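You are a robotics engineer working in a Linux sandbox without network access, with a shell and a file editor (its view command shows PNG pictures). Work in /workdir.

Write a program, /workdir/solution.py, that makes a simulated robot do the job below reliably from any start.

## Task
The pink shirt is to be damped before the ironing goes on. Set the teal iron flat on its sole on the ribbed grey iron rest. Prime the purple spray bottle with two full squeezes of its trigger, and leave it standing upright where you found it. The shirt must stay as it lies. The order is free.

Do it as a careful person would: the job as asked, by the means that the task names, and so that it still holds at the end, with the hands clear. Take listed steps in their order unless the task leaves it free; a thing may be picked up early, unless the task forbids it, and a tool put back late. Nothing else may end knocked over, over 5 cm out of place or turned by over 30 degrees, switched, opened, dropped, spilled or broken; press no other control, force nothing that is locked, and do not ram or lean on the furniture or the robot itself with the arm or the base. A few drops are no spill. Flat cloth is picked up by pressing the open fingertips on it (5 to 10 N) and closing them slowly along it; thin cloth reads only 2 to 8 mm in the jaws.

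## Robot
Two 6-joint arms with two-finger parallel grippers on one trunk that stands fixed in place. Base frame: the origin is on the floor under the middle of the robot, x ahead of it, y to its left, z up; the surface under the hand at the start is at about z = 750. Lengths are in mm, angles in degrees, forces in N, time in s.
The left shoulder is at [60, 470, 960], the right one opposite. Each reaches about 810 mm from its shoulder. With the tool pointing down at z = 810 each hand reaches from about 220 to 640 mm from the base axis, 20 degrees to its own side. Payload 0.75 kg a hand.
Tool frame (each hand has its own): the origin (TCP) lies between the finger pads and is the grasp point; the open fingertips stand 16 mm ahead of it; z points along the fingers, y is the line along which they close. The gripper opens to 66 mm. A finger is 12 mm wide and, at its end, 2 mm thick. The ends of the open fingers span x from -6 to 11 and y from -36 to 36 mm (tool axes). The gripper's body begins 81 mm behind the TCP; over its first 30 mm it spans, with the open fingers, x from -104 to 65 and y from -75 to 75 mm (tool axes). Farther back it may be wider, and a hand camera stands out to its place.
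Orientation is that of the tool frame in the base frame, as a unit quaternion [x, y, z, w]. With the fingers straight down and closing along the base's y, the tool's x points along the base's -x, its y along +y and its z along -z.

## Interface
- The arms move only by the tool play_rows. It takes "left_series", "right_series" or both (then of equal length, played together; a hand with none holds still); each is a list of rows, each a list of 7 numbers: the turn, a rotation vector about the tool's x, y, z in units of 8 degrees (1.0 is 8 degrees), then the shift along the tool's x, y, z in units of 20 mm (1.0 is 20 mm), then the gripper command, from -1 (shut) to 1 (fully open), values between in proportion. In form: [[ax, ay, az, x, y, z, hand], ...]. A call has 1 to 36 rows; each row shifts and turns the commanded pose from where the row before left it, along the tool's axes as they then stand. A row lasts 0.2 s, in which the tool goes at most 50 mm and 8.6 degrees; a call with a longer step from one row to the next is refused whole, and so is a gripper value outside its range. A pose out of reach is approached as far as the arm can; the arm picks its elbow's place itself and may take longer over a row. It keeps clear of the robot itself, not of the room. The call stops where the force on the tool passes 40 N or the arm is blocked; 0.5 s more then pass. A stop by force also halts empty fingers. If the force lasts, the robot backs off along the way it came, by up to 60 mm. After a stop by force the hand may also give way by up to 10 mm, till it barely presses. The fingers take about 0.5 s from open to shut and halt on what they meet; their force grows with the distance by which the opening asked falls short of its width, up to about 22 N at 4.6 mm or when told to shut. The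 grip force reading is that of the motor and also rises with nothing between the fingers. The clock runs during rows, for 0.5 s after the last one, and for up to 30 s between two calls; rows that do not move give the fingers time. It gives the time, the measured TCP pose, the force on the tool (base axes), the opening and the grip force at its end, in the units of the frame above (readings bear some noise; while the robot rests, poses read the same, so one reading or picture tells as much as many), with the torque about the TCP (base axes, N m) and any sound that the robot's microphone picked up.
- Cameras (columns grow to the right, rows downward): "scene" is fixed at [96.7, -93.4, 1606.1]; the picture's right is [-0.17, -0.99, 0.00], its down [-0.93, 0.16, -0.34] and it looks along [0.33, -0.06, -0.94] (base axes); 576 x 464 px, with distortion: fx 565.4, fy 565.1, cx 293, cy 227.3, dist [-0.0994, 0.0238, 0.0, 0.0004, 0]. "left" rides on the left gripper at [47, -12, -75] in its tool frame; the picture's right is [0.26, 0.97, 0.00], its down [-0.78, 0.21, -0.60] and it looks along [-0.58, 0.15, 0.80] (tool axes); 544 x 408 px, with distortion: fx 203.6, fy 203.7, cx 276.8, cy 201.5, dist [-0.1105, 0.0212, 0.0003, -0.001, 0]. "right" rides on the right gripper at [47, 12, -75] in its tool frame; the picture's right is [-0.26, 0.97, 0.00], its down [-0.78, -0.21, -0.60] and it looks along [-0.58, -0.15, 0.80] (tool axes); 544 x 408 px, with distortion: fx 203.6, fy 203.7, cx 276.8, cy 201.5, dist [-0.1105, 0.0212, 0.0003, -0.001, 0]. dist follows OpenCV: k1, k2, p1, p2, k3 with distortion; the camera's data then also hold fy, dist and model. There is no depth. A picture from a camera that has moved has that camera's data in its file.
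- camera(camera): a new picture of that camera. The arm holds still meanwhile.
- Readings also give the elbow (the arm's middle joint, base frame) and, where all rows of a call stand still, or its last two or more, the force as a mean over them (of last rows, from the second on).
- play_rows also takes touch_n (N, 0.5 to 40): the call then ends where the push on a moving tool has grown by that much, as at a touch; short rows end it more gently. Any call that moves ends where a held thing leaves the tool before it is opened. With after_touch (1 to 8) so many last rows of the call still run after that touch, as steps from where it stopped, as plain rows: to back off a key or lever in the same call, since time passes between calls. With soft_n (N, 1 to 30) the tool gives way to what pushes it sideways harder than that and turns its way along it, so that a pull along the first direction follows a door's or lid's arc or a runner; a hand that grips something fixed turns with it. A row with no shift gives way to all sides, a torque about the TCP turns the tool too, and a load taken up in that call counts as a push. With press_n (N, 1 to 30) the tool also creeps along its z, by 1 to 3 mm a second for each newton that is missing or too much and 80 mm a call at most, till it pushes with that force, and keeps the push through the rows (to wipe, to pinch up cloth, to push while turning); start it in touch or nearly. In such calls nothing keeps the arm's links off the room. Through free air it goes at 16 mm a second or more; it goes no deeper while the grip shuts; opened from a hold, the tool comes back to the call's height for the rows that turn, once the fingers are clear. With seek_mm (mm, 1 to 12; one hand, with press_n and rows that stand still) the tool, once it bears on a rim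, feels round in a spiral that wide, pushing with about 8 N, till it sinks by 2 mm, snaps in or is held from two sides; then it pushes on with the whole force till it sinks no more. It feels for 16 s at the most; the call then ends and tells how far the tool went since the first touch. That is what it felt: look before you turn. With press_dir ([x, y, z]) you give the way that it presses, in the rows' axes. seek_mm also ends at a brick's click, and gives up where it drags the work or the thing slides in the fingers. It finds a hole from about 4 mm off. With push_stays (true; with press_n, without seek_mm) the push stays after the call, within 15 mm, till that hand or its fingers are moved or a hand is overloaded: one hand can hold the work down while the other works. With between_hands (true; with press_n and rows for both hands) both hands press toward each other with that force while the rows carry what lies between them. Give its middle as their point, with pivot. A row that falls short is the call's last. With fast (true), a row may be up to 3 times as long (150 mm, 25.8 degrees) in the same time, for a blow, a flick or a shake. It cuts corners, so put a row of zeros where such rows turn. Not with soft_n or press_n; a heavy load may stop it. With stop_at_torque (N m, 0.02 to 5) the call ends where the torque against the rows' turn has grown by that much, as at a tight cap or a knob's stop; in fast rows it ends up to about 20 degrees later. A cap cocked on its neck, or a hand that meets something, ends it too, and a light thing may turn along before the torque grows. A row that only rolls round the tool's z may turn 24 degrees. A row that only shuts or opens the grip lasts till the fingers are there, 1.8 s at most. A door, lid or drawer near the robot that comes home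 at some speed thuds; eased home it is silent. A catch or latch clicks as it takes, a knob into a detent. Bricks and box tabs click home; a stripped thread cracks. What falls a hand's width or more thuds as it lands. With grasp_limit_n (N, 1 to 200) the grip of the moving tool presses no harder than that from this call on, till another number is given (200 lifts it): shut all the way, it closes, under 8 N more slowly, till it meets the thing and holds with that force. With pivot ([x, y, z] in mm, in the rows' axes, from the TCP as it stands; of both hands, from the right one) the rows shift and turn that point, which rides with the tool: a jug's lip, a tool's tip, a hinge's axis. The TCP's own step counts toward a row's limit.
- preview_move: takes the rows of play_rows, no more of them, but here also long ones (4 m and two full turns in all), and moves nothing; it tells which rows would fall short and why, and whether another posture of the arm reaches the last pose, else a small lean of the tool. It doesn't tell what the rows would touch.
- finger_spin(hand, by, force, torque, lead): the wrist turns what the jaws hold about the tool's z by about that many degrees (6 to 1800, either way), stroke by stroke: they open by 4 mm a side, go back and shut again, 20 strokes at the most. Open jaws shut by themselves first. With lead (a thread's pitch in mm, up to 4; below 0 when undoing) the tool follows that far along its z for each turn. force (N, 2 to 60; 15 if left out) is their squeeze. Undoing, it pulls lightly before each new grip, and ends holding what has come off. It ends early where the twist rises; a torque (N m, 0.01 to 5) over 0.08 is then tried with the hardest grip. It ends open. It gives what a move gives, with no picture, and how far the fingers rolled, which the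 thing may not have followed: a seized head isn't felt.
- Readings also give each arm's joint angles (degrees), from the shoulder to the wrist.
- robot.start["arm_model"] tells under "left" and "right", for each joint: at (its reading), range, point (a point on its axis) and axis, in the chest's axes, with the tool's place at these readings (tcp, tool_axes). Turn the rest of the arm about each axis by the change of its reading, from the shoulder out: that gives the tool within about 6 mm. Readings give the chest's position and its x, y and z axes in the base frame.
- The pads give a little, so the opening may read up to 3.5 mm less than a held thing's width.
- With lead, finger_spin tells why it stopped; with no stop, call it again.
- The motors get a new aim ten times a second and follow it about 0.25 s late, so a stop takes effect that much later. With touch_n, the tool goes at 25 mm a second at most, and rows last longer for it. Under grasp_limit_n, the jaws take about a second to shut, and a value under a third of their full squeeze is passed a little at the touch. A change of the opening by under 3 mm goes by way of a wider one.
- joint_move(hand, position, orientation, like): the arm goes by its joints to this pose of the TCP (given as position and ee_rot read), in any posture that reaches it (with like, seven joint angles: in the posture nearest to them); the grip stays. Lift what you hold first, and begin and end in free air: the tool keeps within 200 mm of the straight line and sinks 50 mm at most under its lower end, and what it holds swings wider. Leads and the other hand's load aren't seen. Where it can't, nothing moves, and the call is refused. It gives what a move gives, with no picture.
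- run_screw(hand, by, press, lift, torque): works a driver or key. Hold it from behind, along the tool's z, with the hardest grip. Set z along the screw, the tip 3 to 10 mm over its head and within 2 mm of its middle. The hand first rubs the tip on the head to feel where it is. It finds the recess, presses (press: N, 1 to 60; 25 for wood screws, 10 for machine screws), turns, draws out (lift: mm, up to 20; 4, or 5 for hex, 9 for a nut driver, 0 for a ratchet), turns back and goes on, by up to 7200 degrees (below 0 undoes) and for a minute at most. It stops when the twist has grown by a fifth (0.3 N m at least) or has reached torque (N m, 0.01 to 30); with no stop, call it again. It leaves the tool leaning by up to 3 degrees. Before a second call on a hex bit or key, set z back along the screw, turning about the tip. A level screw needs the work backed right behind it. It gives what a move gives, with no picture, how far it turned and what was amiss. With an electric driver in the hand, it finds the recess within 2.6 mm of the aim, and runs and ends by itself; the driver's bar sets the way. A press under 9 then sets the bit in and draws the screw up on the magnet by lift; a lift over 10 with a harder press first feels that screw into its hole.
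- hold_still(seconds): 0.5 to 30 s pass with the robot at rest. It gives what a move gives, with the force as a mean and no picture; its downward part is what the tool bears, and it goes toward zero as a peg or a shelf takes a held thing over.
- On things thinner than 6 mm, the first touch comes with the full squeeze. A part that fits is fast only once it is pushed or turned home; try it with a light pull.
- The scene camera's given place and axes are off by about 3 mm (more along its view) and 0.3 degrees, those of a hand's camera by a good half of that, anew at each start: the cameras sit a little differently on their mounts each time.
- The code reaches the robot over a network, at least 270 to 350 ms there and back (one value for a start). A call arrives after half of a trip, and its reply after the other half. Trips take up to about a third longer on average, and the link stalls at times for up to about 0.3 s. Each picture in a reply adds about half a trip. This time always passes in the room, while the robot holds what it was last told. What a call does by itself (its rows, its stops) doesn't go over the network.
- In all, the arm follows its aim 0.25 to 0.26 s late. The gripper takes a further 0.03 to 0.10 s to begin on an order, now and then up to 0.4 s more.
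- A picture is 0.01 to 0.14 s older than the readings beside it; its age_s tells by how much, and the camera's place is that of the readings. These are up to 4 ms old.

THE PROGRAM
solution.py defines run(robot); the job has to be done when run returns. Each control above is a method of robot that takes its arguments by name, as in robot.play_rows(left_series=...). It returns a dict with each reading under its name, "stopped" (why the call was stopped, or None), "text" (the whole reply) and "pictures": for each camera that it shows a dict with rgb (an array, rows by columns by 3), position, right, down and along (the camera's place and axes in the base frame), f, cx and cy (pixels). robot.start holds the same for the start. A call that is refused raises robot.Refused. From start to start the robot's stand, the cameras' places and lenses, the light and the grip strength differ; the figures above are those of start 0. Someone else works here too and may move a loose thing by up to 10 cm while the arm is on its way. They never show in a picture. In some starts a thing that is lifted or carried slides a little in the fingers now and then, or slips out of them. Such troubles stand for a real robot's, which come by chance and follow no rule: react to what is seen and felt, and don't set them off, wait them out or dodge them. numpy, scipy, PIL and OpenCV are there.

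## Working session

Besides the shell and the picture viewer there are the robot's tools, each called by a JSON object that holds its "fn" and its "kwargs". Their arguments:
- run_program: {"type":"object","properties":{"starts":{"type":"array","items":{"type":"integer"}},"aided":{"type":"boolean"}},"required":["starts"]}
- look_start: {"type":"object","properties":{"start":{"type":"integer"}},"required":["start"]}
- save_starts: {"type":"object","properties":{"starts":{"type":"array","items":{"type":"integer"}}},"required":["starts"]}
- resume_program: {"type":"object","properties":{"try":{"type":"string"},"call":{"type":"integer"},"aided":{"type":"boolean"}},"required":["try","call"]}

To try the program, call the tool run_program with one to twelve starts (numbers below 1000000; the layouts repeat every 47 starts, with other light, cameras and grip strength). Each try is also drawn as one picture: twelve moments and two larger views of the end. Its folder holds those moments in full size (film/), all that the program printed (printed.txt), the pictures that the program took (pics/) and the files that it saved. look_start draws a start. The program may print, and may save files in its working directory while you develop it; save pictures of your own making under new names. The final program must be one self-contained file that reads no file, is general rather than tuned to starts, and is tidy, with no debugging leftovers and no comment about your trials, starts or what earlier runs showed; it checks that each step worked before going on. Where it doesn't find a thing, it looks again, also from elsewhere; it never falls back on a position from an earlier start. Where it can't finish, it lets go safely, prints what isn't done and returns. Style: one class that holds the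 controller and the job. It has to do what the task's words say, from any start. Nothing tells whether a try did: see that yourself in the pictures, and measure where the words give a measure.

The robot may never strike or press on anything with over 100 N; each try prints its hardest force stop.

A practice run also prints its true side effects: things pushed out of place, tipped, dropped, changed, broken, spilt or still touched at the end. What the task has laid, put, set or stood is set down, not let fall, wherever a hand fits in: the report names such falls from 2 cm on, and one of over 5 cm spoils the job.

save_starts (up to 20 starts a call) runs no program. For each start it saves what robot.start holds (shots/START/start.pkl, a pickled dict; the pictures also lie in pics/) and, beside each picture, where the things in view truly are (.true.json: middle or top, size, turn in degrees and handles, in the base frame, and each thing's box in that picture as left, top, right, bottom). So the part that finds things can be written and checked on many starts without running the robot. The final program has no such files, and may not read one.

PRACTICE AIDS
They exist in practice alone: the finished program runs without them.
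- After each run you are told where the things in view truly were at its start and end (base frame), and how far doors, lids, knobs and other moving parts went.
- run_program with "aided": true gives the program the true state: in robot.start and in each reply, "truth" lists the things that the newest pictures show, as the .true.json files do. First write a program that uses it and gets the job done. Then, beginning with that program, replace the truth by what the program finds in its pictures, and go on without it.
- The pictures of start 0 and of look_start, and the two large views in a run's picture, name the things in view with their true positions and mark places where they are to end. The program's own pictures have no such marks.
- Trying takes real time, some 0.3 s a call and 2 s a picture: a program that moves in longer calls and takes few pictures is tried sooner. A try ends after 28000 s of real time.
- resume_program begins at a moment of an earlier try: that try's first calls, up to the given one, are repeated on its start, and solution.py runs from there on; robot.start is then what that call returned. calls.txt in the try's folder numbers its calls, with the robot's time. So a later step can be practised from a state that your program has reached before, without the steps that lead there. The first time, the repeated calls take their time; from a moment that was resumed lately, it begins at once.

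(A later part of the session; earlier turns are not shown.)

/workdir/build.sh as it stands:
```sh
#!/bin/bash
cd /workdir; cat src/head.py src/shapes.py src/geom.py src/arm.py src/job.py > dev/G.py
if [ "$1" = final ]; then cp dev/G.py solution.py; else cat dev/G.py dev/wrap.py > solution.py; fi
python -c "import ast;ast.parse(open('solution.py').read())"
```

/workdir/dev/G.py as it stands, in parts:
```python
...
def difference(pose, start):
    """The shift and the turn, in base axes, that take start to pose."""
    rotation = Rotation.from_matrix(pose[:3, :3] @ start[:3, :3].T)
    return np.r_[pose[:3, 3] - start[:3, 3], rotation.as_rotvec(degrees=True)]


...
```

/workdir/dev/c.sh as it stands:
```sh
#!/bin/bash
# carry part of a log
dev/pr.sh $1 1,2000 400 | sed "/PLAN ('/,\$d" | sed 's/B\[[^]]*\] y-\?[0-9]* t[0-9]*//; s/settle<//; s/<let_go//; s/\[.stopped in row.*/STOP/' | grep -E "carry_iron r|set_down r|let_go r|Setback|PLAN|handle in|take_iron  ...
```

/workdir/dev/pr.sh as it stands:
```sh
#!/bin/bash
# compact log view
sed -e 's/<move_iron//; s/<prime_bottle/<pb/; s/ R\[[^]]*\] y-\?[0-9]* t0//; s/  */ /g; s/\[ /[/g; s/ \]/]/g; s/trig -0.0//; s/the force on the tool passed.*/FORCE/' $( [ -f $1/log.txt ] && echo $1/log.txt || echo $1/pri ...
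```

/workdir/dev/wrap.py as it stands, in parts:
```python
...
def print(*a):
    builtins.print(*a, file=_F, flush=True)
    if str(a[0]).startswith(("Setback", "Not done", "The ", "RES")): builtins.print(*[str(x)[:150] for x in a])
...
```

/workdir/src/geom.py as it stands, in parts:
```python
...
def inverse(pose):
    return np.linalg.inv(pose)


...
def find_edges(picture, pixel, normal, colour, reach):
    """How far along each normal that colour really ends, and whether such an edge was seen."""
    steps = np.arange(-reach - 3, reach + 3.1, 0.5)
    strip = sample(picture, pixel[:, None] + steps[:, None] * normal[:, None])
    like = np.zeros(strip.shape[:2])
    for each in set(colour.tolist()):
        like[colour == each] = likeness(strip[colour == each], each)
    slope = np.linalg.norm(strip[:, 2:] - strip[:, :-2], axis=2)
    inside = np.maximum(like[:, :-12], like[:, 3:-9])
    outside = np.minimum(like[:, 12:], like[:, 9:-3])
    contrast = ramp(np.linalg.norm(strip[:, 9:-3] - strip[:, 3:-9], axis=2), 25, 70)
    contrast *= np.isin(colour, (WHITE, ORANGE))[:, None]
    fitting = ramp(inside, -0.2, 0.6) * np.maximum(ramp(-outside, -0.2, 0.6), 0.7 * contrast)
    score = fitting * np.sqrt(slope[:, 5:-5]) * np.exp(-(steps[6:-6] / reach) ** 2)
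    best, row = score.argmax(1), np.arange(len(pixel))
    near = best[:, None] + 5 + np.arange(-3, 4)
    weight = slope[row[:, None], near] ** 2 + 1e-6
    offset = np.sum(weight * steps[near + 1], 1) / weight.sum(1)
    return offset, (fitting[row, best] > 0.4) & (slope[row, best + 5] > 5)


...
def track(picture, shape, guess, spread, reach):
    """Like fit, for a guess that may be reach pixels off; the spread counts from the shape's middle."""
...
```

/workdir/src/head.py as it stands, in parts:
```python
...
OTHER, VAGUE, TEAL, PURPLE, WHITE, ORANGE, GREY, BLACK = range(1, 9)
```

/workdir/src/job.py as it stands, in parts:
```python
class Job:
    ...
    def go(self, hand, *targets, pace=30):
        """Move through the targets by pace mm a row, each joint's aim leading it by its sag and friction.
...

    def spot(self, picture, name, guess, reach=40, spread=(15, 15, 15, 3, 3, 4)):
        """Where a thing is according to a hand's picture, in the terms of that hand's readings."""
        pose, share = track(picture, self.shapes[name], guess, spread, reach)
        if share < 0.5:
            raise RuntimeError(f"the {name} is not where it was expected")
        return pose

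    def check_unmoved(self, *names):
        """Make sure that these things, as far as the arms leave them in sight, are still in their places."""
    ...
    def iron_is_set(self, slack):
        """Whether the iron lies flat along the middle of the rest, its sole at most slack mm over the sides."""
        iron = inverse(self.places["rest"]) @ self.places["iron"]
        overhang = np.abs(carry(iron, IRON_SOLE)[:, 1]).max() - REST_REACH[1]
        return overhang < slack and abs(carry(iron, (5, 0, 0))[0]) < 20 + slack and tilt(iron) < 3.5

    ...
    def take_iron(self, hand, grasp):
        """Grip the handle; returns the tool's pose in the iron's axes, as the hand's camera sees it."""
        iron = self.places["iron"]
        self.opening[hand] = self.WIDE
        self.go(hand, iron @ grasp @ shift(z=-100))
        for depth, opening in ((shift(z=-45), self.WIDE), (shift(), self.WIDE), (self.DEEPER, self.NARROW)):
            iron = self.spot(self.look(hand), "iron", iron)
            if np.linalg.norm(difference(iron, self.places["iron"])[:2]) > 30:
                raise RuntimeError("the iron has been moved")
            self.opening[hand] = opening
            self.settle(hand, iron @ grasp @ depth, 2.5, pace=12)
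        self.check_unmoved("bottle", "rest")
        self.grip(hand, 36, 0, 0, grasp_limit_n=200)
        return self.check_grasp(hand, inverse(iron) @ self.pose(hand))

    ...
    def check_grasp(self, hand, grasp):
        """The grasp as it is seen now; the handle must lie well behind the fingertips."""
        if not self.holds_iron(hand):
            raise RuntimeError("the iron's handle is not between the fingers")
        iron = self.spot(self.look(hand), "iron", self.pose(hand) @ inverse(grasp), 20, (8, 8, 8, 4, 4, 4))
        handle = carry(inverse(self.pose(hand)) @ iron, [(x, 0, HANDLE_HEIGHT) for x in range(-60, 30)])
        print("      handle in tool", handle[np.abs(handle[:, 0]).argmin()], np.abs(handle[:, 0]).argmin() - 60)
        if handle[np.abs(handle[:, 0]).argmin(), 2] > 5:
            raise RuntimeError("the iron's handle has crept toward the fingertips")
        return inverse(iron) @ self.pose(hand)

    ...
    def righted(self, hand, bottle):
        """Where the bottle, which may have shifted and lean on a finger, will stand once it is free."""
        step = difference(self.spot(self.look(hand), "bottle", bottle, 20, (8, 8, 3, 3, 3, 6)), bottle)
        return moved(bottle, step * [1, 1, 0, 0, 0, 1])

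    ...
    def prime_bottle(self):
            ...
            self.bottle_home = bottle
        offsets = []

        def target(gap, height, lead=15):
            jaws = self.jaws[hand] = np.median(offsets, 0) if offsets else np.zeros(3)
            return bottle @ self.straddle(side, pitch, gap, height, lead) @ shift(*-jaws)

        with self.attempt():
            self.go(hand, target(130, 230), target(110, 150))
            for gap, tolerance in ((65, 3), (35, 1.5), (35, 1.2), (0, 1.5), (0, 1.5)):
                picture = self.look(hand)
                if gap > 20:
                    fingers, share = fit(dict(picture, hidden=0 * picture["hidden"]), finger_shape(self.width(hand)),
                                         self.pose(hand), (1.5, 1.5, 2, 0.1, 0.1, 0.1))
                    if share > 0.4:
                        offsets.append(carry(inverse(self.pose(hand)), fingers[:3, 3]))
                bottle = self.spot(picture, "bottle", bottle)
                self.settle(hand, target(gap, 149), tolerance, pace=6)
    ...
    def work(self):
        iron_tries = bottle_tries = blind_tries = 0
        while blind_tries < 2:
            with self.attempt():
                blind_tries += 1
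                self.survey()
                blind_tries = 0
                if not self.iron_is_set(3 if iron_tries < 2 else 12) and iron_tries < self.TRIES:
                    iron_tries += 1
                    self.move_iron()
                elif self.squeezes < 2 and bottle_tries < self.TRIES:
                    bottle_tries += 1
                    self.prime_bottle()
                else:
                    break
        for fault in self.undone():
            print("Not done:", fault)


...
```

```bash
cd /workdir; cat > dev/t17.py <<'E'
import sys,pickle; sys.path.insert(0,'dev')
import G,numpy as np
np.set_printoptions(precision=1,suppress=True,linewidth=200)
D=pickle.load(open('/tmp/hand.pkl','rb'))
for name in ("iron","bottle"):
    ds=[];g=None
    for o in D:
        if o['name']!=name or o['share']<.5: continue
        if o['first']: g=o['guess']; ds.append([])
        if 'check_grasp' in o['tag'] or 'righted' in o['tag']: continue
        ds[-1].append(G.difference(o['pose'],g))
    d=np.array([x[np.argmax([np.linalg.norm(y[:2]) for y in x])] for x in ds if x])
    print(name,len(d),'mean',d.mean(0),'std',d.std(0),'max xy',np.sort(np.linalg.norm(d[:,:2],axis=1))[-6:], 'max z', np.abs(d[:,2]).max())
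E
python dev/t17.py; dev/c.sh runs/025_start35 150 | head -40
```

```text
iron 45 mean [-2.  -1.2  6.4  0.6  1.   0. ] std [6.5 9.3 6.4 2.9 1.9 2.5] max xy [16.7 17.9 22.4 23.9 24.5 25. ] max z 23.867901971512197
bottle 34 mean [-1.6  2.6  2.4  0.4  0.9  0.5] std [ 9.2 20.3  6.8  2.4  2.   2.4] max xy [30.2 31.  33.2 36.2 39.1 46.9] max z 16.674497899115863
 search 3 [547.6 -55. 759.2] yaw 178.2 tilt 6.5 share 0.92
PLAN right [-40. 35. 0.] 9 [452.7 -181.9 761.] yaw 89.6 tilt 0.0
 . 29.0 take_iron r n3 [577.5 -39.8 850.8] F [1 1 0] w 28.9 30.4 [38.5 46.8 70.1 15.1 16.5 -140.8] I[560, -57, 817] y178 t6 z745   
 handle in tool [-0.3 -0.4 -9.6] -16
 . 35.1 carry_iron r n23 [521.1 -113.2 863.2] F [10 10 3] w 29.0 29.9 [49.1 36.7 88.2 -66.4 39. -28.4] I[513, -127, 820] y134 t1 z759   
 handle in tool [-0.2 -0.9 -12.1] -1
 . 37.6 carry_iron r n5 [522.1 -122.7 864.4] F [-3 -4 -10] w 29.0 29.7 [48.6 36.6 86.8 -61.3 41.8 -30.9] I[512, -135, 821] y130 t3 z755   
 . 39.5 carry_iron r n5 [527.1 -115.7 874.7] F [0 0 -8] w 28.9 30.1 [48.7 36.6 85. -61.1 42. -32.4] I[518, -128, 831] y131 t2 z767   
 . 41.5 carry_iron r n6 [508.5 -135.4 871.1] F [-2 -2 -7] w 28.9 30.0 [50.9 36.8 86. -61. 51.8 -23.9] I[498, -146, 826] y120 t3 z764   
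 . 43.6 carry_iron r n6 [491.1 -155.7 873.4] F [-9 -13 -8] w 28.9 29.9 [52.4 37. 85.8 -58.8 61.2 -17.4] I[480, -165, 828] y110 t3 z764   
 . 45.7 carry_iron r n6 [472.7 -174.8 872.9] F [-4 -7 -8] w 28.9 30.2 [53.4 37.8 84.8 -55.7 70.3 -11.3] I[461, -182, 827] y99 t4 z760   
 . 47.8 carry_iron r n6 [455.2 -191.2 872.5] F [3 2 -8] w 28.9 30.3 [53.7 39.2 82.9 -51.8 78.8 -6.3] I[443, -193, 828] y91 t4 z763   
 handle in tool [0.3 -0.6 -12.4] -2
 . 50.4 set_down r n6 [455.4 -190.8 868.6] F [-2 -4 -6] w 28.9 29.8 [53.8 39.6 82.9 -51.8 78.4 -5.3] I[443, -192, 824] y90 t4 z759   
 . 52.5 set_down r n6 [454.7 -189.9 867.8] F [-1 -1 -2] w 29.0 30.4 [54. 39.8 82.9 -52. 78.6 -4.9] I[443, -191, 823] y90 t3 z760   
 . 54.5 set_down r n6 [454.8 -188.8 866.7] F [-4 3 3] w 29.0 30.0 [54.1 40. 82.7 -52.1 78.5 -5.2] I[443, -191, 822] y90 t2 z761   
 . 56.2 let_go r n4 [454.7 -188.3 866.7] F [-1 3 0] w 29.0 29.5 [54.1 40. 82.7 -52. 78.4 -5.2] I[443, -190, 822] y90 t2 z761   
 . 58.1 let_go r n4 [454. -187.3 865.5] F [-6 -7 -1] w 43.4 0.1 [54.1 40. 82.6 -51.6 78.2 -5.6] I[441, -191, 820] y90 t0 z761   
 . 60.2 move_iron r n6 [449.4 -180. 869.7] F [3 6 -1] w 43.4 0.1 [54.9 40. 81.5 -50.7 79.3 -6.4] I[441, -191, 820] y90 t0 z761   
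 search 3 [433.9 -188.5 762.5] yaw 90.3 tilt 0.4 share 0.91
PLAN right [-5. -5. 180.] 2 [451.7 -184.3 761.] yaw 89.5 tilt 0.0
 . 88.7 take_iron r n3 [443.6 -219.3 854.8] F [6 6 0] w 28.9 29.9 [34.3 24.1 97.4 -3.3 51.2 122.5] I[442, -191, 820] y91 t0 z761   
 handle in tool [0.5 1. -10.3] -32
 . 91.2 carry_iron r n5 [451.3 -213.4 870.9] F [6 5 -11] w 33.1 30.3 [34.3 24.1 93.9 -3. 54.5 121.7] I[450, -187, 821] y93 t1 z761   
 . 92.9 carry_iron r n4 [460.6 -217.5 875.9] F [-9 -6 -9] w 33.0 30.0 [33.4 24.1 92.9 -3.5 54.6 122.1] I[460, -192, 825] y92 t0 z765   
 . 94.6 carry_iron r n4 [460.1 -215.4 871.4] F [-14 -9 -10] w 33.0 30.0 [33.7 24.8 92.6 -3.4 54.5 122.5] I[459, -189, 821] y91 t0 z761   
 handle in tool [-0.2 1.1 5.3] -30
Setback: the iron's handle has crept toward the fingertips
 . 97.2 set_down r n6 [460.8 -214.7 870.5] F [3 3 6] w 33.0 30.2 [33.8 24.8 92.9 -3.8 53.8 123.] I[460, -189, 820] y91 t0 z761   
 . 99.3 set_down r n6 [461.3 -214.3 870.4] F [-5 -4 9] w 32.8 29.9 [33.7 24.8 93. -3.5 53.5 122.6] I[461, -189, 820] y91 t0 z761   
 . 101.0 let_go r n4 [461.1 -214. 870.3] F [5 4 1] w 32.8 30.1 [33.7 24.8 93. -3.5 53.4 122.6] I[461, -189, 820] y91 t0 z761   
 . 103.1 let_go r n4 [461. -214.3 870.3] F [5 4 0] w 44.2 0.0 [33.7 24.7 93.1 -3.5 53.4 122.6] I[461, -189, 820] y91 t0 z761   
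 . 105.1 move_iron r n6 [459.4 -215.7 879.6] F [11 8 0] w 44.2 0.1 [33.7 23.5 93.1 -3.4 54.5 122.3] I[461, -189, 820] y91 t0 z761   
 search 3 [453.6 -186.4 762.8] yaw 90.9 tilt 0.5 share 0.92
```

```bash
cd /workdir; python - <<'E'
def edit(path, pairs):
    s=open(path).read()
    for a,b in pairs:
        assert s.count(a)==1,(s.count(a),a)
        s=s.replace(a,b)
    open(path,'w').write(s)
edit('src/geom.py',[("    for each in set(colour.tolist()):\n        like = np.pad(","    for each in set(colour.tolist()) - {ORANGE}:  # wood passes for orange\n        like = np.pad(")])
edit('src/job.py',[
('''    def spot(self, picture, name, guess, reach=40, spread=(15, 15, 15, 3, 3, 4)):
        """Where a thing is according to a hand's picture, in the terms of that hand's readings."""
        pose, share = track(picture, self.shapes[name], guess, spread, reach)
        if share < 0.5:
            raise RuntimeError(f"the {name} is not where it was expected")
        return pose
''','''    def spot(self, picture, name, guess, spread=(15, 15, 15, 3, 3, 4)):
        """Where a thing is according to a hand's picture, in the terms of that hand's readings."""
        best, best_share = None, 0.5
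        for reach in (20, 70, 140):
            pose, share = track(picture, self.shapes[name], guess, spread, reach)
            if share > 0.75:
                return pose
            if share > best_share:
                best, best_share = pose, share
        if best is None:
            raise RuntimeError(f"the {name} is not where it was expected")
        return best
'''),
('inverse(grasp), 20, (8, 8, 8, 4, 4, 4))','inverse(grasp), (8, 8, 8, 4, 4, 4))'),
('"bottle", bottle, 20, (8, 8, 3, 3, 3, 6))','"bottle", bottle, (8, 8, 3, 3, 3, 6))'),
('self.places["iron"])[:2]) > 30:','self.places["iron"])[:2]) > 45:'),
('self.check_unmoved("bottle", "rest")','self.check_unmoved("iron", "bottle", "rest")'),
('''            self.go(hand, target(130, 230), target(110, 150))
''','''            self.go(hand, target(130, 230))
            self.check_unmoved("bottle", "iron")
            self.go(hand, target(110, 150))
'''),
('self.iron_is_set(3 if iron_tries < 2 else 12)','self.iron_is_set(min(7 * iron_tries - 10, 12))'),
])
E
./build.sh; cat > dev/sum.py <<'E'
"""sum.py NNN: one line per try of a batch"""
import sys,glob,re
for run in sorted(glob.glob(f'runs/{sys.argv[1]}_*'),key=lambda r:int(r.split('start')[1])):
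    t=open(run+'/log.txt').read()
    sh=[float(x) for x in re.findall(r'track .* share ([\d.]+)',t)]
    un=re.findall(r'unmoved (\w+) ([\d.]+) ([\d.]+) \[\s*(\S+)\s+(\S+)',t)
    print(run[5:], 'passes',len(re.findall('^PLAN [lr]',t,re.M)),'tracks',len(sh),'min',sorted(sh)[:3],'| iron',[f'{float(a):.2f}/{float(b):.2f}/{float(x):.0f},{float(y):.0f}' for n,a,b,x,y in un if n=='iron'],'bottle',[f'{float(a):.2f}/{float(b):.2f}' for n,a,b,x,y in un if n=='bottle'][-1:])
E
```

```text
(no output)
```

{"fn": "run_program", "kwargs": {"starts": [38,41,42,43,44,45,46,3,5,7,8,13], "aided": true}}

```text
start 38: the program ran to its end; ended at 213 s after 107 calls; force stops 0; side effects: none; picture: runs/026_start38/film.png
truly, at the start (base frame, mm): iron middle [510.0, -7.0, 817.0], turned 179.0 degrees; silicone iron rest middle [410.0, -130.0, 755.0], turned -90.0 degrees; linen spray trigger middle [500.0, 139.0, 930.0], turned to -0.0 degrees (shut 0.0, open 20.0); linen spray middle [500.0, 108.0, 862.0], turned -90.0 degrees; heat dial middle [525.0, -7.0, 817.0], turned to 0.0 degrees (shut 0.0, open 270.0); iron plug middle [360.0, -420.0, 755.0], turned 0.0 degrees; cord guard middle [652.0, -10.0, 842.0], turned to -10.0 degrees (shut -10.0, open 100.0); socket switch middle [432.0, -413.0, 752.0], turned to 12.0 degrees (shut -12.0, open 12.0)
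truly, at the end (base frame, mm): iron middle [411.0, -135.0, 820.0], turned 91.0 degrees; silicone iron rest middle [410.0, -130.0, 755.0], turned -90.0 degrees; linen spray trigger middle [501.0, 140.0, 930.0], turned to -0.0 degrees (shut 0.0, open 20.0); cord guard middle [413.0, -273.0, 861.0], turned to -8.5 degrees (shut -10.0, open 100.0); iron plug middle [360.0, -420.0, 755.0], turned 0.0 degrees; socket switch middle [432.0, -413.0, 752.0], turned to 12.0 degrees (shut -12.0, open 12.0)
truly, parts that move: linen spray trigger turns from 0 (shut) to 20 (open) degrees: -0 at the start, -0 to 20 on the way, -0 at the end; heat dial turns from 0 (shut) to 270 (open) degrees: 0 at the start, 0 to 0 on the way, 0 at the end; cord guard turns from -10 (shut) to 100 (open) degrees: -10 at the start, -10 to -5.7 on the way, -8.5 at the end; socket switch turns from -12 (shut) to 12 (open) degrees: 12 at the start, 12 to 12 on the way, 12 at the end
RES iron [-3.8 -1.7] bottle [-0.6  1.2 -2.1] squeezes 2 clicks 2

start 41: the program ran to its end; ended at 298 s after 144 calls; force stops 0; side effects: none; picture: runs/026_start41/film.png
truly, at the start (base frame, mm): iron middle [510.0, -7.0, 817.0], turned 179.0 degrees; silicone iron rest middle [410.0, -130.0, 755.0], turned -90.0 degrees; linen spray trigger middle [500.0, 139.0, 930.0], turned to -0.0 degrees (shut 0.0, open 20.0); heat dial middle [525.0, -7.0, 817.0], turned to 0.0 degrees (shut 0.0, open 270.0); linen spray middle [500.0, 108.0, 862.0], turned -90.0 degrees; iron plug middle [360.0, -420.0, 755.0], turned 0.0 degrees; cord guard middle [652.0, -10.0, 842.0], turned to -10.0 degrees (shut -10.0, open 100.0); socket switch middle [432.0, -413.0, 752.0], turned to 12.0 degrees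 (shut -12.0, open 12.0)
truly, at the end (base frame, mm): iron middle [410.0, -136.0, 820.0], turned 91.0 degrees; silicone iron rest middle [409.0, -131.0, 755.0], turned -90.0 degrees; linen spray trigger middle [494.0, 131.0, 930.0], turned to -0.0 degrees (shut 0.0, open 20.0); cord guard middle [412.0, -275.0, 860.0], turned to -9.3 degrees (shut -10.0, open 100.0); iron plug middle [360.0, -420.0, 755.0], turned 0.0 degrees; socket switch middle [432.0, -413.0, 752.0], turned to 12.0 degrees (shut -12.0, open 12.0); heat dial middle [410.0, -151.0, 822.0], turned to 0.0 degrees (shut 0.0, open 270.0)
truly, parts that move: linen spray trigger turns from 0 (shut) to 20 (open) degrees: -0 at the start, -0 to 20 on the way, -0 at the end; heat dial turns from 0 (shut) to 270 (open) degrees: 0 at the start, 0 to 0 on the way, 0 at the end; cord guard turns from -10 (shut) to 100 (open) degrees: -10 at the start, -10 to -1.7 on the way, -9.3 at the end; socket switch turns from -12 (shut) to 12 (open) degrees: 12 at the start, 12 to 12 on the way, 12 at the end
Setback: stopped in row 5 (right hand): the held thing left the tool; the commanded pose is now the measured one
Setback: stopped in row 1 (right hand): the held thing left the tool; the commanded pose is now the measured one
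Setback: stopped in row 4 (right hand): the held thing left the tool; the commanded pose is now the measured one
RES iron [-5.2 -0.7] bottle [-2.7 -8.4  4.5] squeezes 2 clicks 2

start 42: the program ran to its end; ended at 145 s after 66 calls; force stops 0; side effects: none; picture: runs/026_start42/film.png
truly, at the start (base frame, mm): iron middle [510.0, -57.0, 817.0], turned 179.0 degrees; silicone iron rest middle [410.0, -180.0, 755.0], turned -90.0 degrees; linen spray trigger middle [500.0, 89.0, 930.0], turned to -0.0 degrees (shut 0.0, open 20.0); linen spray middle [500.0, 58.0, 862.0], turned -90.0 degrees; heat dial middle [525.0, -57.0, 817.0], turned to 0.0 degrees (shut 0.0, open 270.0); iron plug middle [360.0, -470.0, 755.0], turned 0.0 degrees; socket switch middle [432.0, -463.0, 752.0], turned to 12.0 degrees (shut -12.0, open 12.0); cord guard middle [652.0, -60.0, 842.0], turned to -10.0 degrees (shut -10.0, open 100.0)
truly, at the end (base frame, mm): iron middle [404.0, -185.0, 820.0], turned 89.0 degrees; silicone iron rest middle [410.0, -180.0, 755.0], turned -90.0 degrees; linen spray trigger middle [499.0, 98.0, 930.0], turned to -0.0 degrees (shut 0.0, open 20.0); cord guard middle [400.0, -324.0, 862.0], turned to -5.8 degrees (shut -10.0, open 100.0); iron plug middle [360.0, -470.0, 755.0], turned 0.0 degrees; socket switch middle [432.0, -463.0, 752.0], turned to 12.0 degrees (shut -12.0, open 12.0); heat dial middle [403.0, -200.0, 822.0], turned to 0.0 degrees (shut 0.0, open 270.0)
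truly, parts that move: linen spray trigger turns from 0 (shut) to 20 (open) degrees: -0 at the start, -0 to 20 on the way, -0 at the end; heat dial turns from 0 (shut) to 270 (open) degrees: 0 at the start, 0 to 0 on the way, 0 at the end; socket switch turns from -12 (shut) to 12 (open) degrees: 12 at the start, 12 to 12 on the way, 12 at the end; cord guard turns from -10 (shut) to 100 (open) degrees: -10 at the start, -10 to -2.6 on the way, -5.8 at the end
RES iron [-2.9  6.3] bottle [-1.2  8.6 -0.3] squeezes 2 clicks 2

start 43: the program ran to its end; ended at 154 s after 73 calls; force stops 0; side effects: none; picture: runs/026_start43/film.png
truly, at the start (base frame, mm): iron middle [510.0, -7.0, 817.0], turned 179.0 degrees; silicone iron rest middle [410.0, -130.0, 755.0], turned -90.0 degrees; linen spray trigger middle [500.0, 139.0, 930.0], turned to -0.0 degrees (shut 0.0, open 20.0); linen spray middle [500.0, 108.0, 862.0], turned -90.0 degrees; heat dial middle [525.0, -7.0, 817.0], turned to 0.0 degrees (shut 0.0, open 270.0); iron plug middle [360.0, -420.0, 755.0], turned 0.0 degrees; socket switch middle [432.0, -413.0, 752.0], turned to 12.0 degrees (shut -12.0, open 12.0); cord guard middle [652.0, -10.0, 842.0], turned to -10.0 degrees (shut -10.0, open 100.0)
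truly, at the end (base frame, mm): iron middle [417.0, -137.0, 820.0], turned 91.0 degrees; silicone iron rest middle [409.0, -129.0, 755.0], turned -90.0 degrees; linen spray trigger middle [495.0, 155.0, 930.0], turned to -0.0 degrees (shut 0.0, open 20.0); cord guard middle [419.0, -276.0, 861.0], turned to -7.6 degrees (shut -10.0, open 100.0); iron plug middle [360.0, -420.0, 755.0], turned 0.0 degrees; socket switch middle [432.0, -413.0, 752.0], turned to 12.0 degrees (shut -12.0, open 12.0); heat dial middle [417.0, -152.0, 822.0], turned to 0.0 degrees (shut 0.0, open 270.0)
truly, parts that move: linen spray trigger turns from 0 (shut) to 20 (open) degrees: -0 at the start, -0 to 20 on the way, -0 at the end; heat dial turns from 0 (shut) to 270 (open) degrees: 0 at the start, 0 to 0 on the way, 0 at the end; socket switch turns from -12 (shut) to 12 (open) degrees: 12 at the start, 12 to 12 on the way, 12 at the end; cord guard turns from -10 (shut) to 100 (open) degrees: -10 at the start, -10 to -4.5 on the way, -7.6 at the end
RES iron [-7.9 -6.9] bottle [-2.5 16.1  4.1] squeezes 2 clicks 2

start 44: the program ran to its end; ended at 146 s after 70 calls; force stops 0; side effects: none; picture: runs/026_start44/film.png
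truly, at the start (base frame, mm): iron middle [510.0, -57.0, 817.0], turned 179.0 degrees; silicone iron rest middle [410.0, -180.0, 755.0], turned -90.0 degrees; linen spray trigger middle [500.0, 89.0, 930.0], turned to -0.0 degrees (shut 0.0, open 20.0); linen spray middle [500.0, 58.0, 862.0], turned -90.0 degrees; heat dial middle [525.0, -57.0, 817.0], turned to 0.0 degrees (shut 0.0, open 270.0); cord guard middle [652.0, -60.0, 842.0], turned to -10.0 degrees (shut -10.0, open 100.0); iron plug middle [360.0, -470.0, 755.0], turned 0.0 degrees; socket switch middle [432.0, -463.0, 752.0], turned to 12.0 degrees (shut -12.0, open 12.0)
truly, at the end (base frame, mm): iron middle [419.0, -185.0, 820.0], turned 91.0 degrees; silicone iron rest middle [409.0, -180.0, 755.0], turned -90.0 degrees; linen spray trigger middle [499.0, 88.0, 930.0], turned to -0.0 degrees (shut 0.0, open 20.0); cord guard middle [422.0, -324.0, 861.0], turned to -7.3 degrees (shut -10.0, open 100.0); iron plug middle [360.0, -470.0, 755.0], turned 0.0 degrees; socket switch middle [432.0, -463.0, 752.0], turned to 12.0 degrees (shut -12.0, open 12.0); heat dial middle [419.0, -200.0, 822.0], turned to 0.0 degrees (shut 0.0, open 270.0)
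truly, parts that move: linen spray trigger turns from 0 (shut) to 20 (open) degrees: -0 at the start, -0 to 20 on the way, -0 at the end; heat dial turns from 0 (shut) to 270 (open) degrees: 0 at the start, 0 to 0 on the way, 0 at the end; cord guard turns from -10 (shut) to 100 (open) degrees: -10 at the start, -10 to -6.4 on the way, -7.3 at the end; socket switch turns from -12 (shut) to 12 (open) degrees: 12 at the start, 12 to 12 on the way, 12 at the end
RES iron [-3.1 -8.8] bottle [-0.2 -1.5  1.5] squeezes 2 clicks 2

start 45: the program ran to its end; ended at 146 s after 71 calls; force stops 0; side effects: none; picture: runs/026_start45/film.png
truly, at the start (base frame, mm): iron middle [510.0, -7.0, 817.0], turned 179.0 degrees; silicone iron rest middle [410.0, -130.0, 755.0], turned -90.0 degrees; linen spray trigger middle [500.0, 139.0, 930.0], turned to -0.0 degrees (shut 0.0, open 20.0); linen spray middle [500.0, 108.0, 862.0], turned -90.0 degrees; heat dial middle [525.0, -7.0, 817.0], turned to 0.0 degrees (shut 0.0, open 270.0); cord guard middle [652.0, -10.0, 842.0], turned to -10.0 degrees (shut -10.0, open 100.0); iron plug middle [360.0, -420.0, 755.0], turned 0.0 degrees
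truly, at the end (base frame, mm): iron middle [408.0, -136.0, 820.0], turned 88.0 degrees; silicone iron rest middle [410.0, -130.0, 755.0], turned -90.0 degrees; linen spray trigger middle [501.0, 141.0, 930.0], turned to -0.0 degrees (shut 0.0, open 20.0); cord guard middle [402.0, -274.0, 861.0], turned to -7.4 degrees (shut -10.0, open 100.0); iron plug middle [360.0, -420.0, 755.0], turned 0.0 degrees; socket switch middle [432.0, -413.0, 752.0], turned to 12.0 degrees (shut -12.0, open 12.0); heat dial middle [407.0, -151.0, 822.0], turned to 0.0 degrees (shut 0.0, open 270.0)
truly, parts that move: linen spray trigger turns from 0 (shut) to 20 (open) degrees: -0 at the start, -0 to 20 on the way, -0 at the end; heat dial turns from 0 (shut) to 270 (open) degrees: 0 at the start, 0 to 0 on the way, 0 at the end; cord guard turns from -10 (shut) to 100 (open) degrees: -10 at the start, -10 to -4.5 on the way, -7.4 at the end; socket switch turns from -12 (shut) to 12 (open) degrees: 12 at the start, 12 to 12 on the way, 12 at the end
RES iron [-3.3  1.9] bottle [-0.3  1.7 -1.6] squeezes 2 clicks 2

start 46: the program ran to its end; ended at 150 s after 72 calls; force stops 0; side effects: none; picture: runs/026_start46/film.png
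truly, at the start (base frame, mm): iron middle [510.0, -7.0, 817.0], turned 179.0 degrees; silicone iron rest middle [410.0, -130.0, 755.0], turned -90.0 degrees; linen spray trigger middle [500.0, 139.0, 930.0], turned to -0.0 degrees (shut 0.0, open 20.0); linen spray middle [500.0, 108.0, 862.0], turned -90.0 degrees; heat dial middle [525.0, -7.0, 817.0], turned to 0.0 degrees (shut 0.0, open 270.0); cord guard middle [652.0, -10.0, 842.0], turned to -10.0 degrees (shut -10.0, open 100.0); iron plug middle [360.0, -420.0, 755.0], turned 0.0 degrees; socket switch middle [432.0, -413.0, 752.0], turned to 12.0 degrees (shut -12.0, open 12.0)
truly, at the end (base frame, mm): iron middle [410.0, -137.0, 820.0], turned 87.0 degrees; silicone iron rest middle [410.0, -130.0, 755.0], turned -90.0 degrees; linen spray trigger middle [498.0, 145.0, 930.0], turned to -0.0 degrees (shut 0.0, open 20.0); cord guard middle [404.0, -276.0, 863.0], turned to -4.5 degrees (shut -10.0, open 100.0); iron plug middle [360.0, -420.0, 755.0], turned 0.0 degrees; socket switch middle [432.0, -413.0, 752.0], turned to 12.0 degrees (shut -12.0, open 12.0); heat dial middle [410.0, -152.0, 822.0], turned to 0.0 degrees (shut 0.0, open 270.0)
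truly, parts that move: linen spray trigger turns from 0 (shut) to 20 (open) degrees: -0 at the start, -0 to 20 on the way, -0 at the end; heat dial turns from 0 (shut) to 270 (open) degrees: 0 at the start, 0 to 0 on the way, 0 at the end; cord guard turns from -10 (shut) to 100 (open) degrees: -10 at the start, -10 to -4.1 on the way, -4.5 at the end; socket switch turns from -12 (shut) to 12 (open) degrees: 12 at the start, 12 to 12 on the way, 12 at the end
RES iron [-7.2  1.4] bottle [-0.9  5.9  1.8] squeezes 2 clicks 2

start 3: the program ran to its end; ended at 196 s after 97 calls; force stops 1, the hardest at 40 N; side effects: none; picture: runs/026_start3/film.png
truly, at the start (base frame, mm): iron middle [460.0, -57.0, 817.0], turned 179.0 degrees; silicone iron rest middle [360.0, -180.0, 755.0], turned -90.0 degrees; linen spray trigger middle [450.0, 89.0, 930.0], turned to -0.0 degrees (shut 0.0, open 20.0); linen spray middle [450.0, 58.0, 862.0], turned -90.0 degrees; heat dial middle [475.0, -57.0, 817.0], turned to 0.0 degrees (shut 0.0, open 270.0); cord guard middle [602.0, -60.0, 842.0], turned to -10.0 degrees (shut -10.0, open 100.0); socket switch middle [382.0, -463.0, 752.0], turned to 12.0 degrees (shut -12.0, open 12.0); iron plug middle [310.0, -470.0, 755.0], turned 0.0 degrees; iron cord middle [496.0, -409.0, 616.0]
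truly, at the end (base frame, mm): iron middle [361.0, -186.0, 820.0], turned 90.0 degrees; silicone iron rest middle [358.0, -182.0, 755.0], turned -90.0 degrees; linen spray trigger middle [449.0, 91.0, 930.0], turned to -0.0 degrees (shut 0.0, open 20.0); cord guard middle [361.0, -325.0, 861.0], turned to -9.1 degrees (shut -10.0, open 100.0); iron plug middle [310.0, -470.0, 755.0], turned 0.0 degrees; socket switch middle [382.0, -463.0, 752.0], turned to 12.0 degrees (shut -12.0, open 12.0); heat dial middle [361.0, -201.0, 822.0], turned to 0.0 degrees (shut 0.0, open 270.0)
truly, parts that move: linen spray trigger turns from 0 (shut) to 20 (open) degrees: -0 at the start, -0 to 20 on the way, -0 at the end; heat dial turns from 0 (shut) to 270 (open) degrees: 0 at the start, 0 to 0 on the way, 0 at the end; cord guard turns from -10 (shut) to 100 (open) degrees: -10 at the start, -10 to 4 on the way, -9.1 at the end; socket switch turns from -12 (shut) to 12 (open) degrees: 12 at the start, 12 to 12 on the way, 12 at the end
Setback: stopped in row 5 (right hand): the force on the tool passed its limit at 40 N (the readings are from after the stop); the commanded pose is now the me
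RES iron [-2.1 -2.8] bottle [-1.2  1.8 -0.6] squeezes 2 clicks 2

start 5: the program ran to its end; ended at 150 s after 72 calls; force stops 0; side effects: none; picture: runs/026_start5/film.png
truly, at the start (base frame, mm): iron middle [510.0, -7.0, 817.0], turned 179.0 degrees; silicone iron rest middle [410.0, -130.0, 755.0], turned -90.0 degrees; linen spray trigger middle [500.0, 139.0, 930.0], turned to -0.0 degrees (shut 0.0, open 20.0); linen spray middle [500.0, 108.0, 862.0], turned -90.0 degrees; heat dial middle [525.0, -7.0, 817.0], turned to 0.0 degrees (shut 0.0, open 270.0); iron plug middle [360.0, -420.0, 755.0], turned 0.0 degrees; cord guard middle [652.0, -10.0, 842.0], turned to -10.0 degrees (shut -10.0, open 100.0); socket switch middle [432.0, -413.0, 752.0], turned to 12.0 degrees (shut -12.0, open 12.0)
truly, at the end (base frame, mm): iron middle [420.0, -138.0, 820.0], turned 91.0 degrees; silicone iron rest middle [409.0, -130.0, 755.0], turned -90.0 degrees; linen spray trigger middle [497.0, 149.0, 930.0], turned to -0.0 degrees (shut 0.0, open 20.0); cord guard middle [421.0, -277.0, 861.0], turned to -8.2 degrees (shut -10.0, open 100.0); iron plug middle [360.0, -420.0, 755.0], turned 0.0 degrees; socket switch middle [432.0, -413.0, 752.0], turned to 12.0 degrees (shut -12.0, open 12.0)
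truly, parts that move: linen spray trigger turns from 0 (shut) to 20 (open) degrees: -0 at the start, -0 to 20 on the way, -0 at the end; heat dial turns from 0 (shut) to 270 (open) degrees: 0 at the start, 0 to 0 on the way, 0 at the end; cord guard turns from -10 (shut) to 100 (open) degrees: -10 at the start, -10 to -5.9 on the way, -8.2 at the end; socket switch turns from -12 (shut) to 12 (open) degrees: 12 at the start, 12 to 12 on the way, 12 at the end
RES iron [-6.9 -9.4] bottle [-2.1  9.6  0.4] squeezes 2 clicks 2

start 7: the program ran to its end; ended at 171 s after 73 calls; force stops 0; side effects: none; picture: runs/026_start7/film.png
truly, at the start (base frame, mm): iron middle [560.0, -7.0, 817.0], turned 179.0 degrees; silicone iron rest middle [460.0, -130.0, 755.0], turned -90.0 degrees; linen spray trigger middle [550.0, 139.0, 930.0], turned to -0.0 degrees (shut 0.0, open 20.0); linen spray middle [550.0, 108.0, 862.0], turned -90.0 degrees; heat dial middle [575.0, -7.0, 817.0], turned to 0.0 degrees (shut 0.0, open 270.0); iron plug middle [410.0, -420.0, 755.0], turned 0.0 degrees; socket switch middle [482.0, -413.0, 752.0], turned to 12.0 degrees (shut -12.0, open 12.0)
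truly, at the end (base frame, mm): iron middle [448.0, -135.0, 820.0], turned 95.0 degrees; silicone iron rest middle [460.0, -130.0, 755.0], turned -90.0 degrees; linen spray trigger middle [548.0, 149.0, 930.0], turned to -0.0 degrees (shut 0.0, open 20.0); cord guard middle [460.0, -273.0, 864.0], turned to -2.5 degrees (shut -10.0, open 100.0); iron plug middle [410.0, -420.0, 755.0], turned 0.0 degrees; socket switch middle [482.0, -413.0, 752.0], turned to 12.0 degrees (shut -12.0, open 12.0)
truly, parts that move: linen spray trigger turns from 0 (shut) to 20 (open) degrees: -0 at the start, -0 to 20 on the way, -0 at the end; heat dial turns from 0 (shut) to 270 (open) degrees: 0 at the start, 0 to 0 on the way, 0 at the end; socket switch turns from -12 (shut) to 12 (open) degrees: 12 at the start, 12 to 12 on the way, 12 at the end; cord guard turns from -10 (shut) to 100 (open) degrees: -10 at the start, -10 to -2.5 on the way, -2.5 at the end
RES iron [-4.2 10. ] bottle [-1.8  9.5 -0.3] squeezes 2 clicks 2

start 8: the program ran to its end; ended at 149 s after 73 calls; force stops 0; side effects: none; picture: runs/026_start8/film.png
truly, at the start (base frame, mm): iron middle [560.0, -57.0, 817.0], turned 179.0 degrees; silicone iron rest middle [460.0, -180.0, 755.0], turned -90.0 degrees; linen spray trigger middle [550.0, 89.0, 930.0], turned to -0.0 degrees (shut 0.0, open 20.0); linen spray middle [550.0, 58.0, 862.0], turned -90.0 degrees; heat dial middle [575.0, -57.0, 817.0], turned to 0.0 degrees (shut 0.0, open 270.0); iron plug middle [410.0, -470.0, 755.0], turned 0.0 degrees; socket switch middle [482.0, -463.0, 752.0], turned to 12.0 degrees (shut -12.0, open 12.0); cord guard middle [702.0, -60.0, 842.0], turned to -10.0 degrees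 (shut -10.0, open 100.0); iron cord middle [596.0, -409.0, 616.0]
truly, at the end (base frame, mm): iron middle [469.0, -192.0, 820.0], turned 89.0 degrees; silicone iron rest middle [460.0, -178.0, 755.0], turned -90.0 degrees; linen spray trigger middle [550.0, 93.0, 930.0], turned to -0.0 degrees (shut 0.0, open 20.0); cord guard middle [468.0, -330.0, 861.0], turned to -8.0 degrees (shut -10.0, open 100.0); iron plug middle [410.0, -470.0, 755.0], turned 0.0 degrees; socket switch middle [482.0, -463.0, 752.0], turned to 12.0 degrees (shut -12.0, open 12.0); heat dial middle [469.0, -207.0, 822.0], turned to 0.0 degrees (shut 0.0, open 270.0)
truly, parts that move: linen spray trigger turns from 0 (shut) to 20 (open) degrees: -0 at the start, -0 to 20 on the way, -0 at the end; heat dial turns from 0 (shut) to 270 (open) degrees: 0 at the start, 0 to 0 on the way, 0 at the end; socket switch turns from -12 (shut) to 12 (open) degrees: 12 at the start, 12 to 12 on the way, 12 at the end; cord guard turns from -10 (shut) to 100 (open) degrees: -10 at the start, -10 to -4.4 on the way, -8 at the end
RES iron [-11.4  -8. ] bottle [-0.8  3.8 -0.8] squeezes 2 clicks 2

start 13: the program ran to its end; ended at 178 s after 75 calls; force stops 0; side effects: none; picture: runs/026_start13/film.png
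truly, at the start (base frame, mm): iron middle [560.0, -7.0, 817.0], turned 179.0 degrees; silicone iron rest middle [460.0, -130.0, 755.0], turned -90.0 degrees; linen spray trigger middle [550.0, 139.0, 930.0], turned to -0.0 degrees (shut 0.0, open 20.0); linen spray middle [550.0, 108.0, 862.0], turned -90.0 degrees; heat dial middle [575.0, -7.0, 817.0], turned to 0.0 degrees (shut 0.0, open 270.0); iron plug middle [410.0, -420.0, 755.0], turned 0.0 degrees; cord guard middle [702.0, -10.0, 842.0], turned to -10.0 degrees (shut -10.0, open 100.0); socket switch middle [482.0, -413.0, 752.0], turned to 12.0 degrees (shut -12.0, open 12.0)
truly, at the end (base frame, mm): iron middle [464.0, -138.0, 820.0], turned 90.0 degrees; silicone iron rest middle [460.0, -130.0, 755.0], turned -90.0 degrees; linen spray trigger middle [549.0, 151.0, 930.0], turned to -0.0 degrees (shut 0.0, open 20.0); iron plug middle [410.0, -420.0, 755.0], turned 0.0 degrees; cord guard middle [465.0, -277.0, 863.0], turned to -4.4 degrees (shut -10.0, open 100.0); socket switch middle [482.0, -413.0, 752.0], turned to 12.0 degrees (shut -12.0, open 12.0)
truly, parts that move: linen spray trigger turns from 0 (shut) to 20 (open) degrees: -0 at the start, -0 to 20 on the way, -0 at the end; heat dial turns from 0 (shut) to 270 (open) degrees: 0 at the start, 0 to 0 on the way, 0 at the end; cord guard turns from -10 (shut) to 100 (open) degrees: -10 at the start, -10 to -4.2 on the way, -4.4 at the end; socket switch turns from -12 (shut) to 12 (open) degrees: 12 at the start, 12 to 12 on the way, 12 at the end
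RES iron [-7.1 -4.6] bottle [-1.4 12.1  0.1] squeezes 2 clicks 2
```

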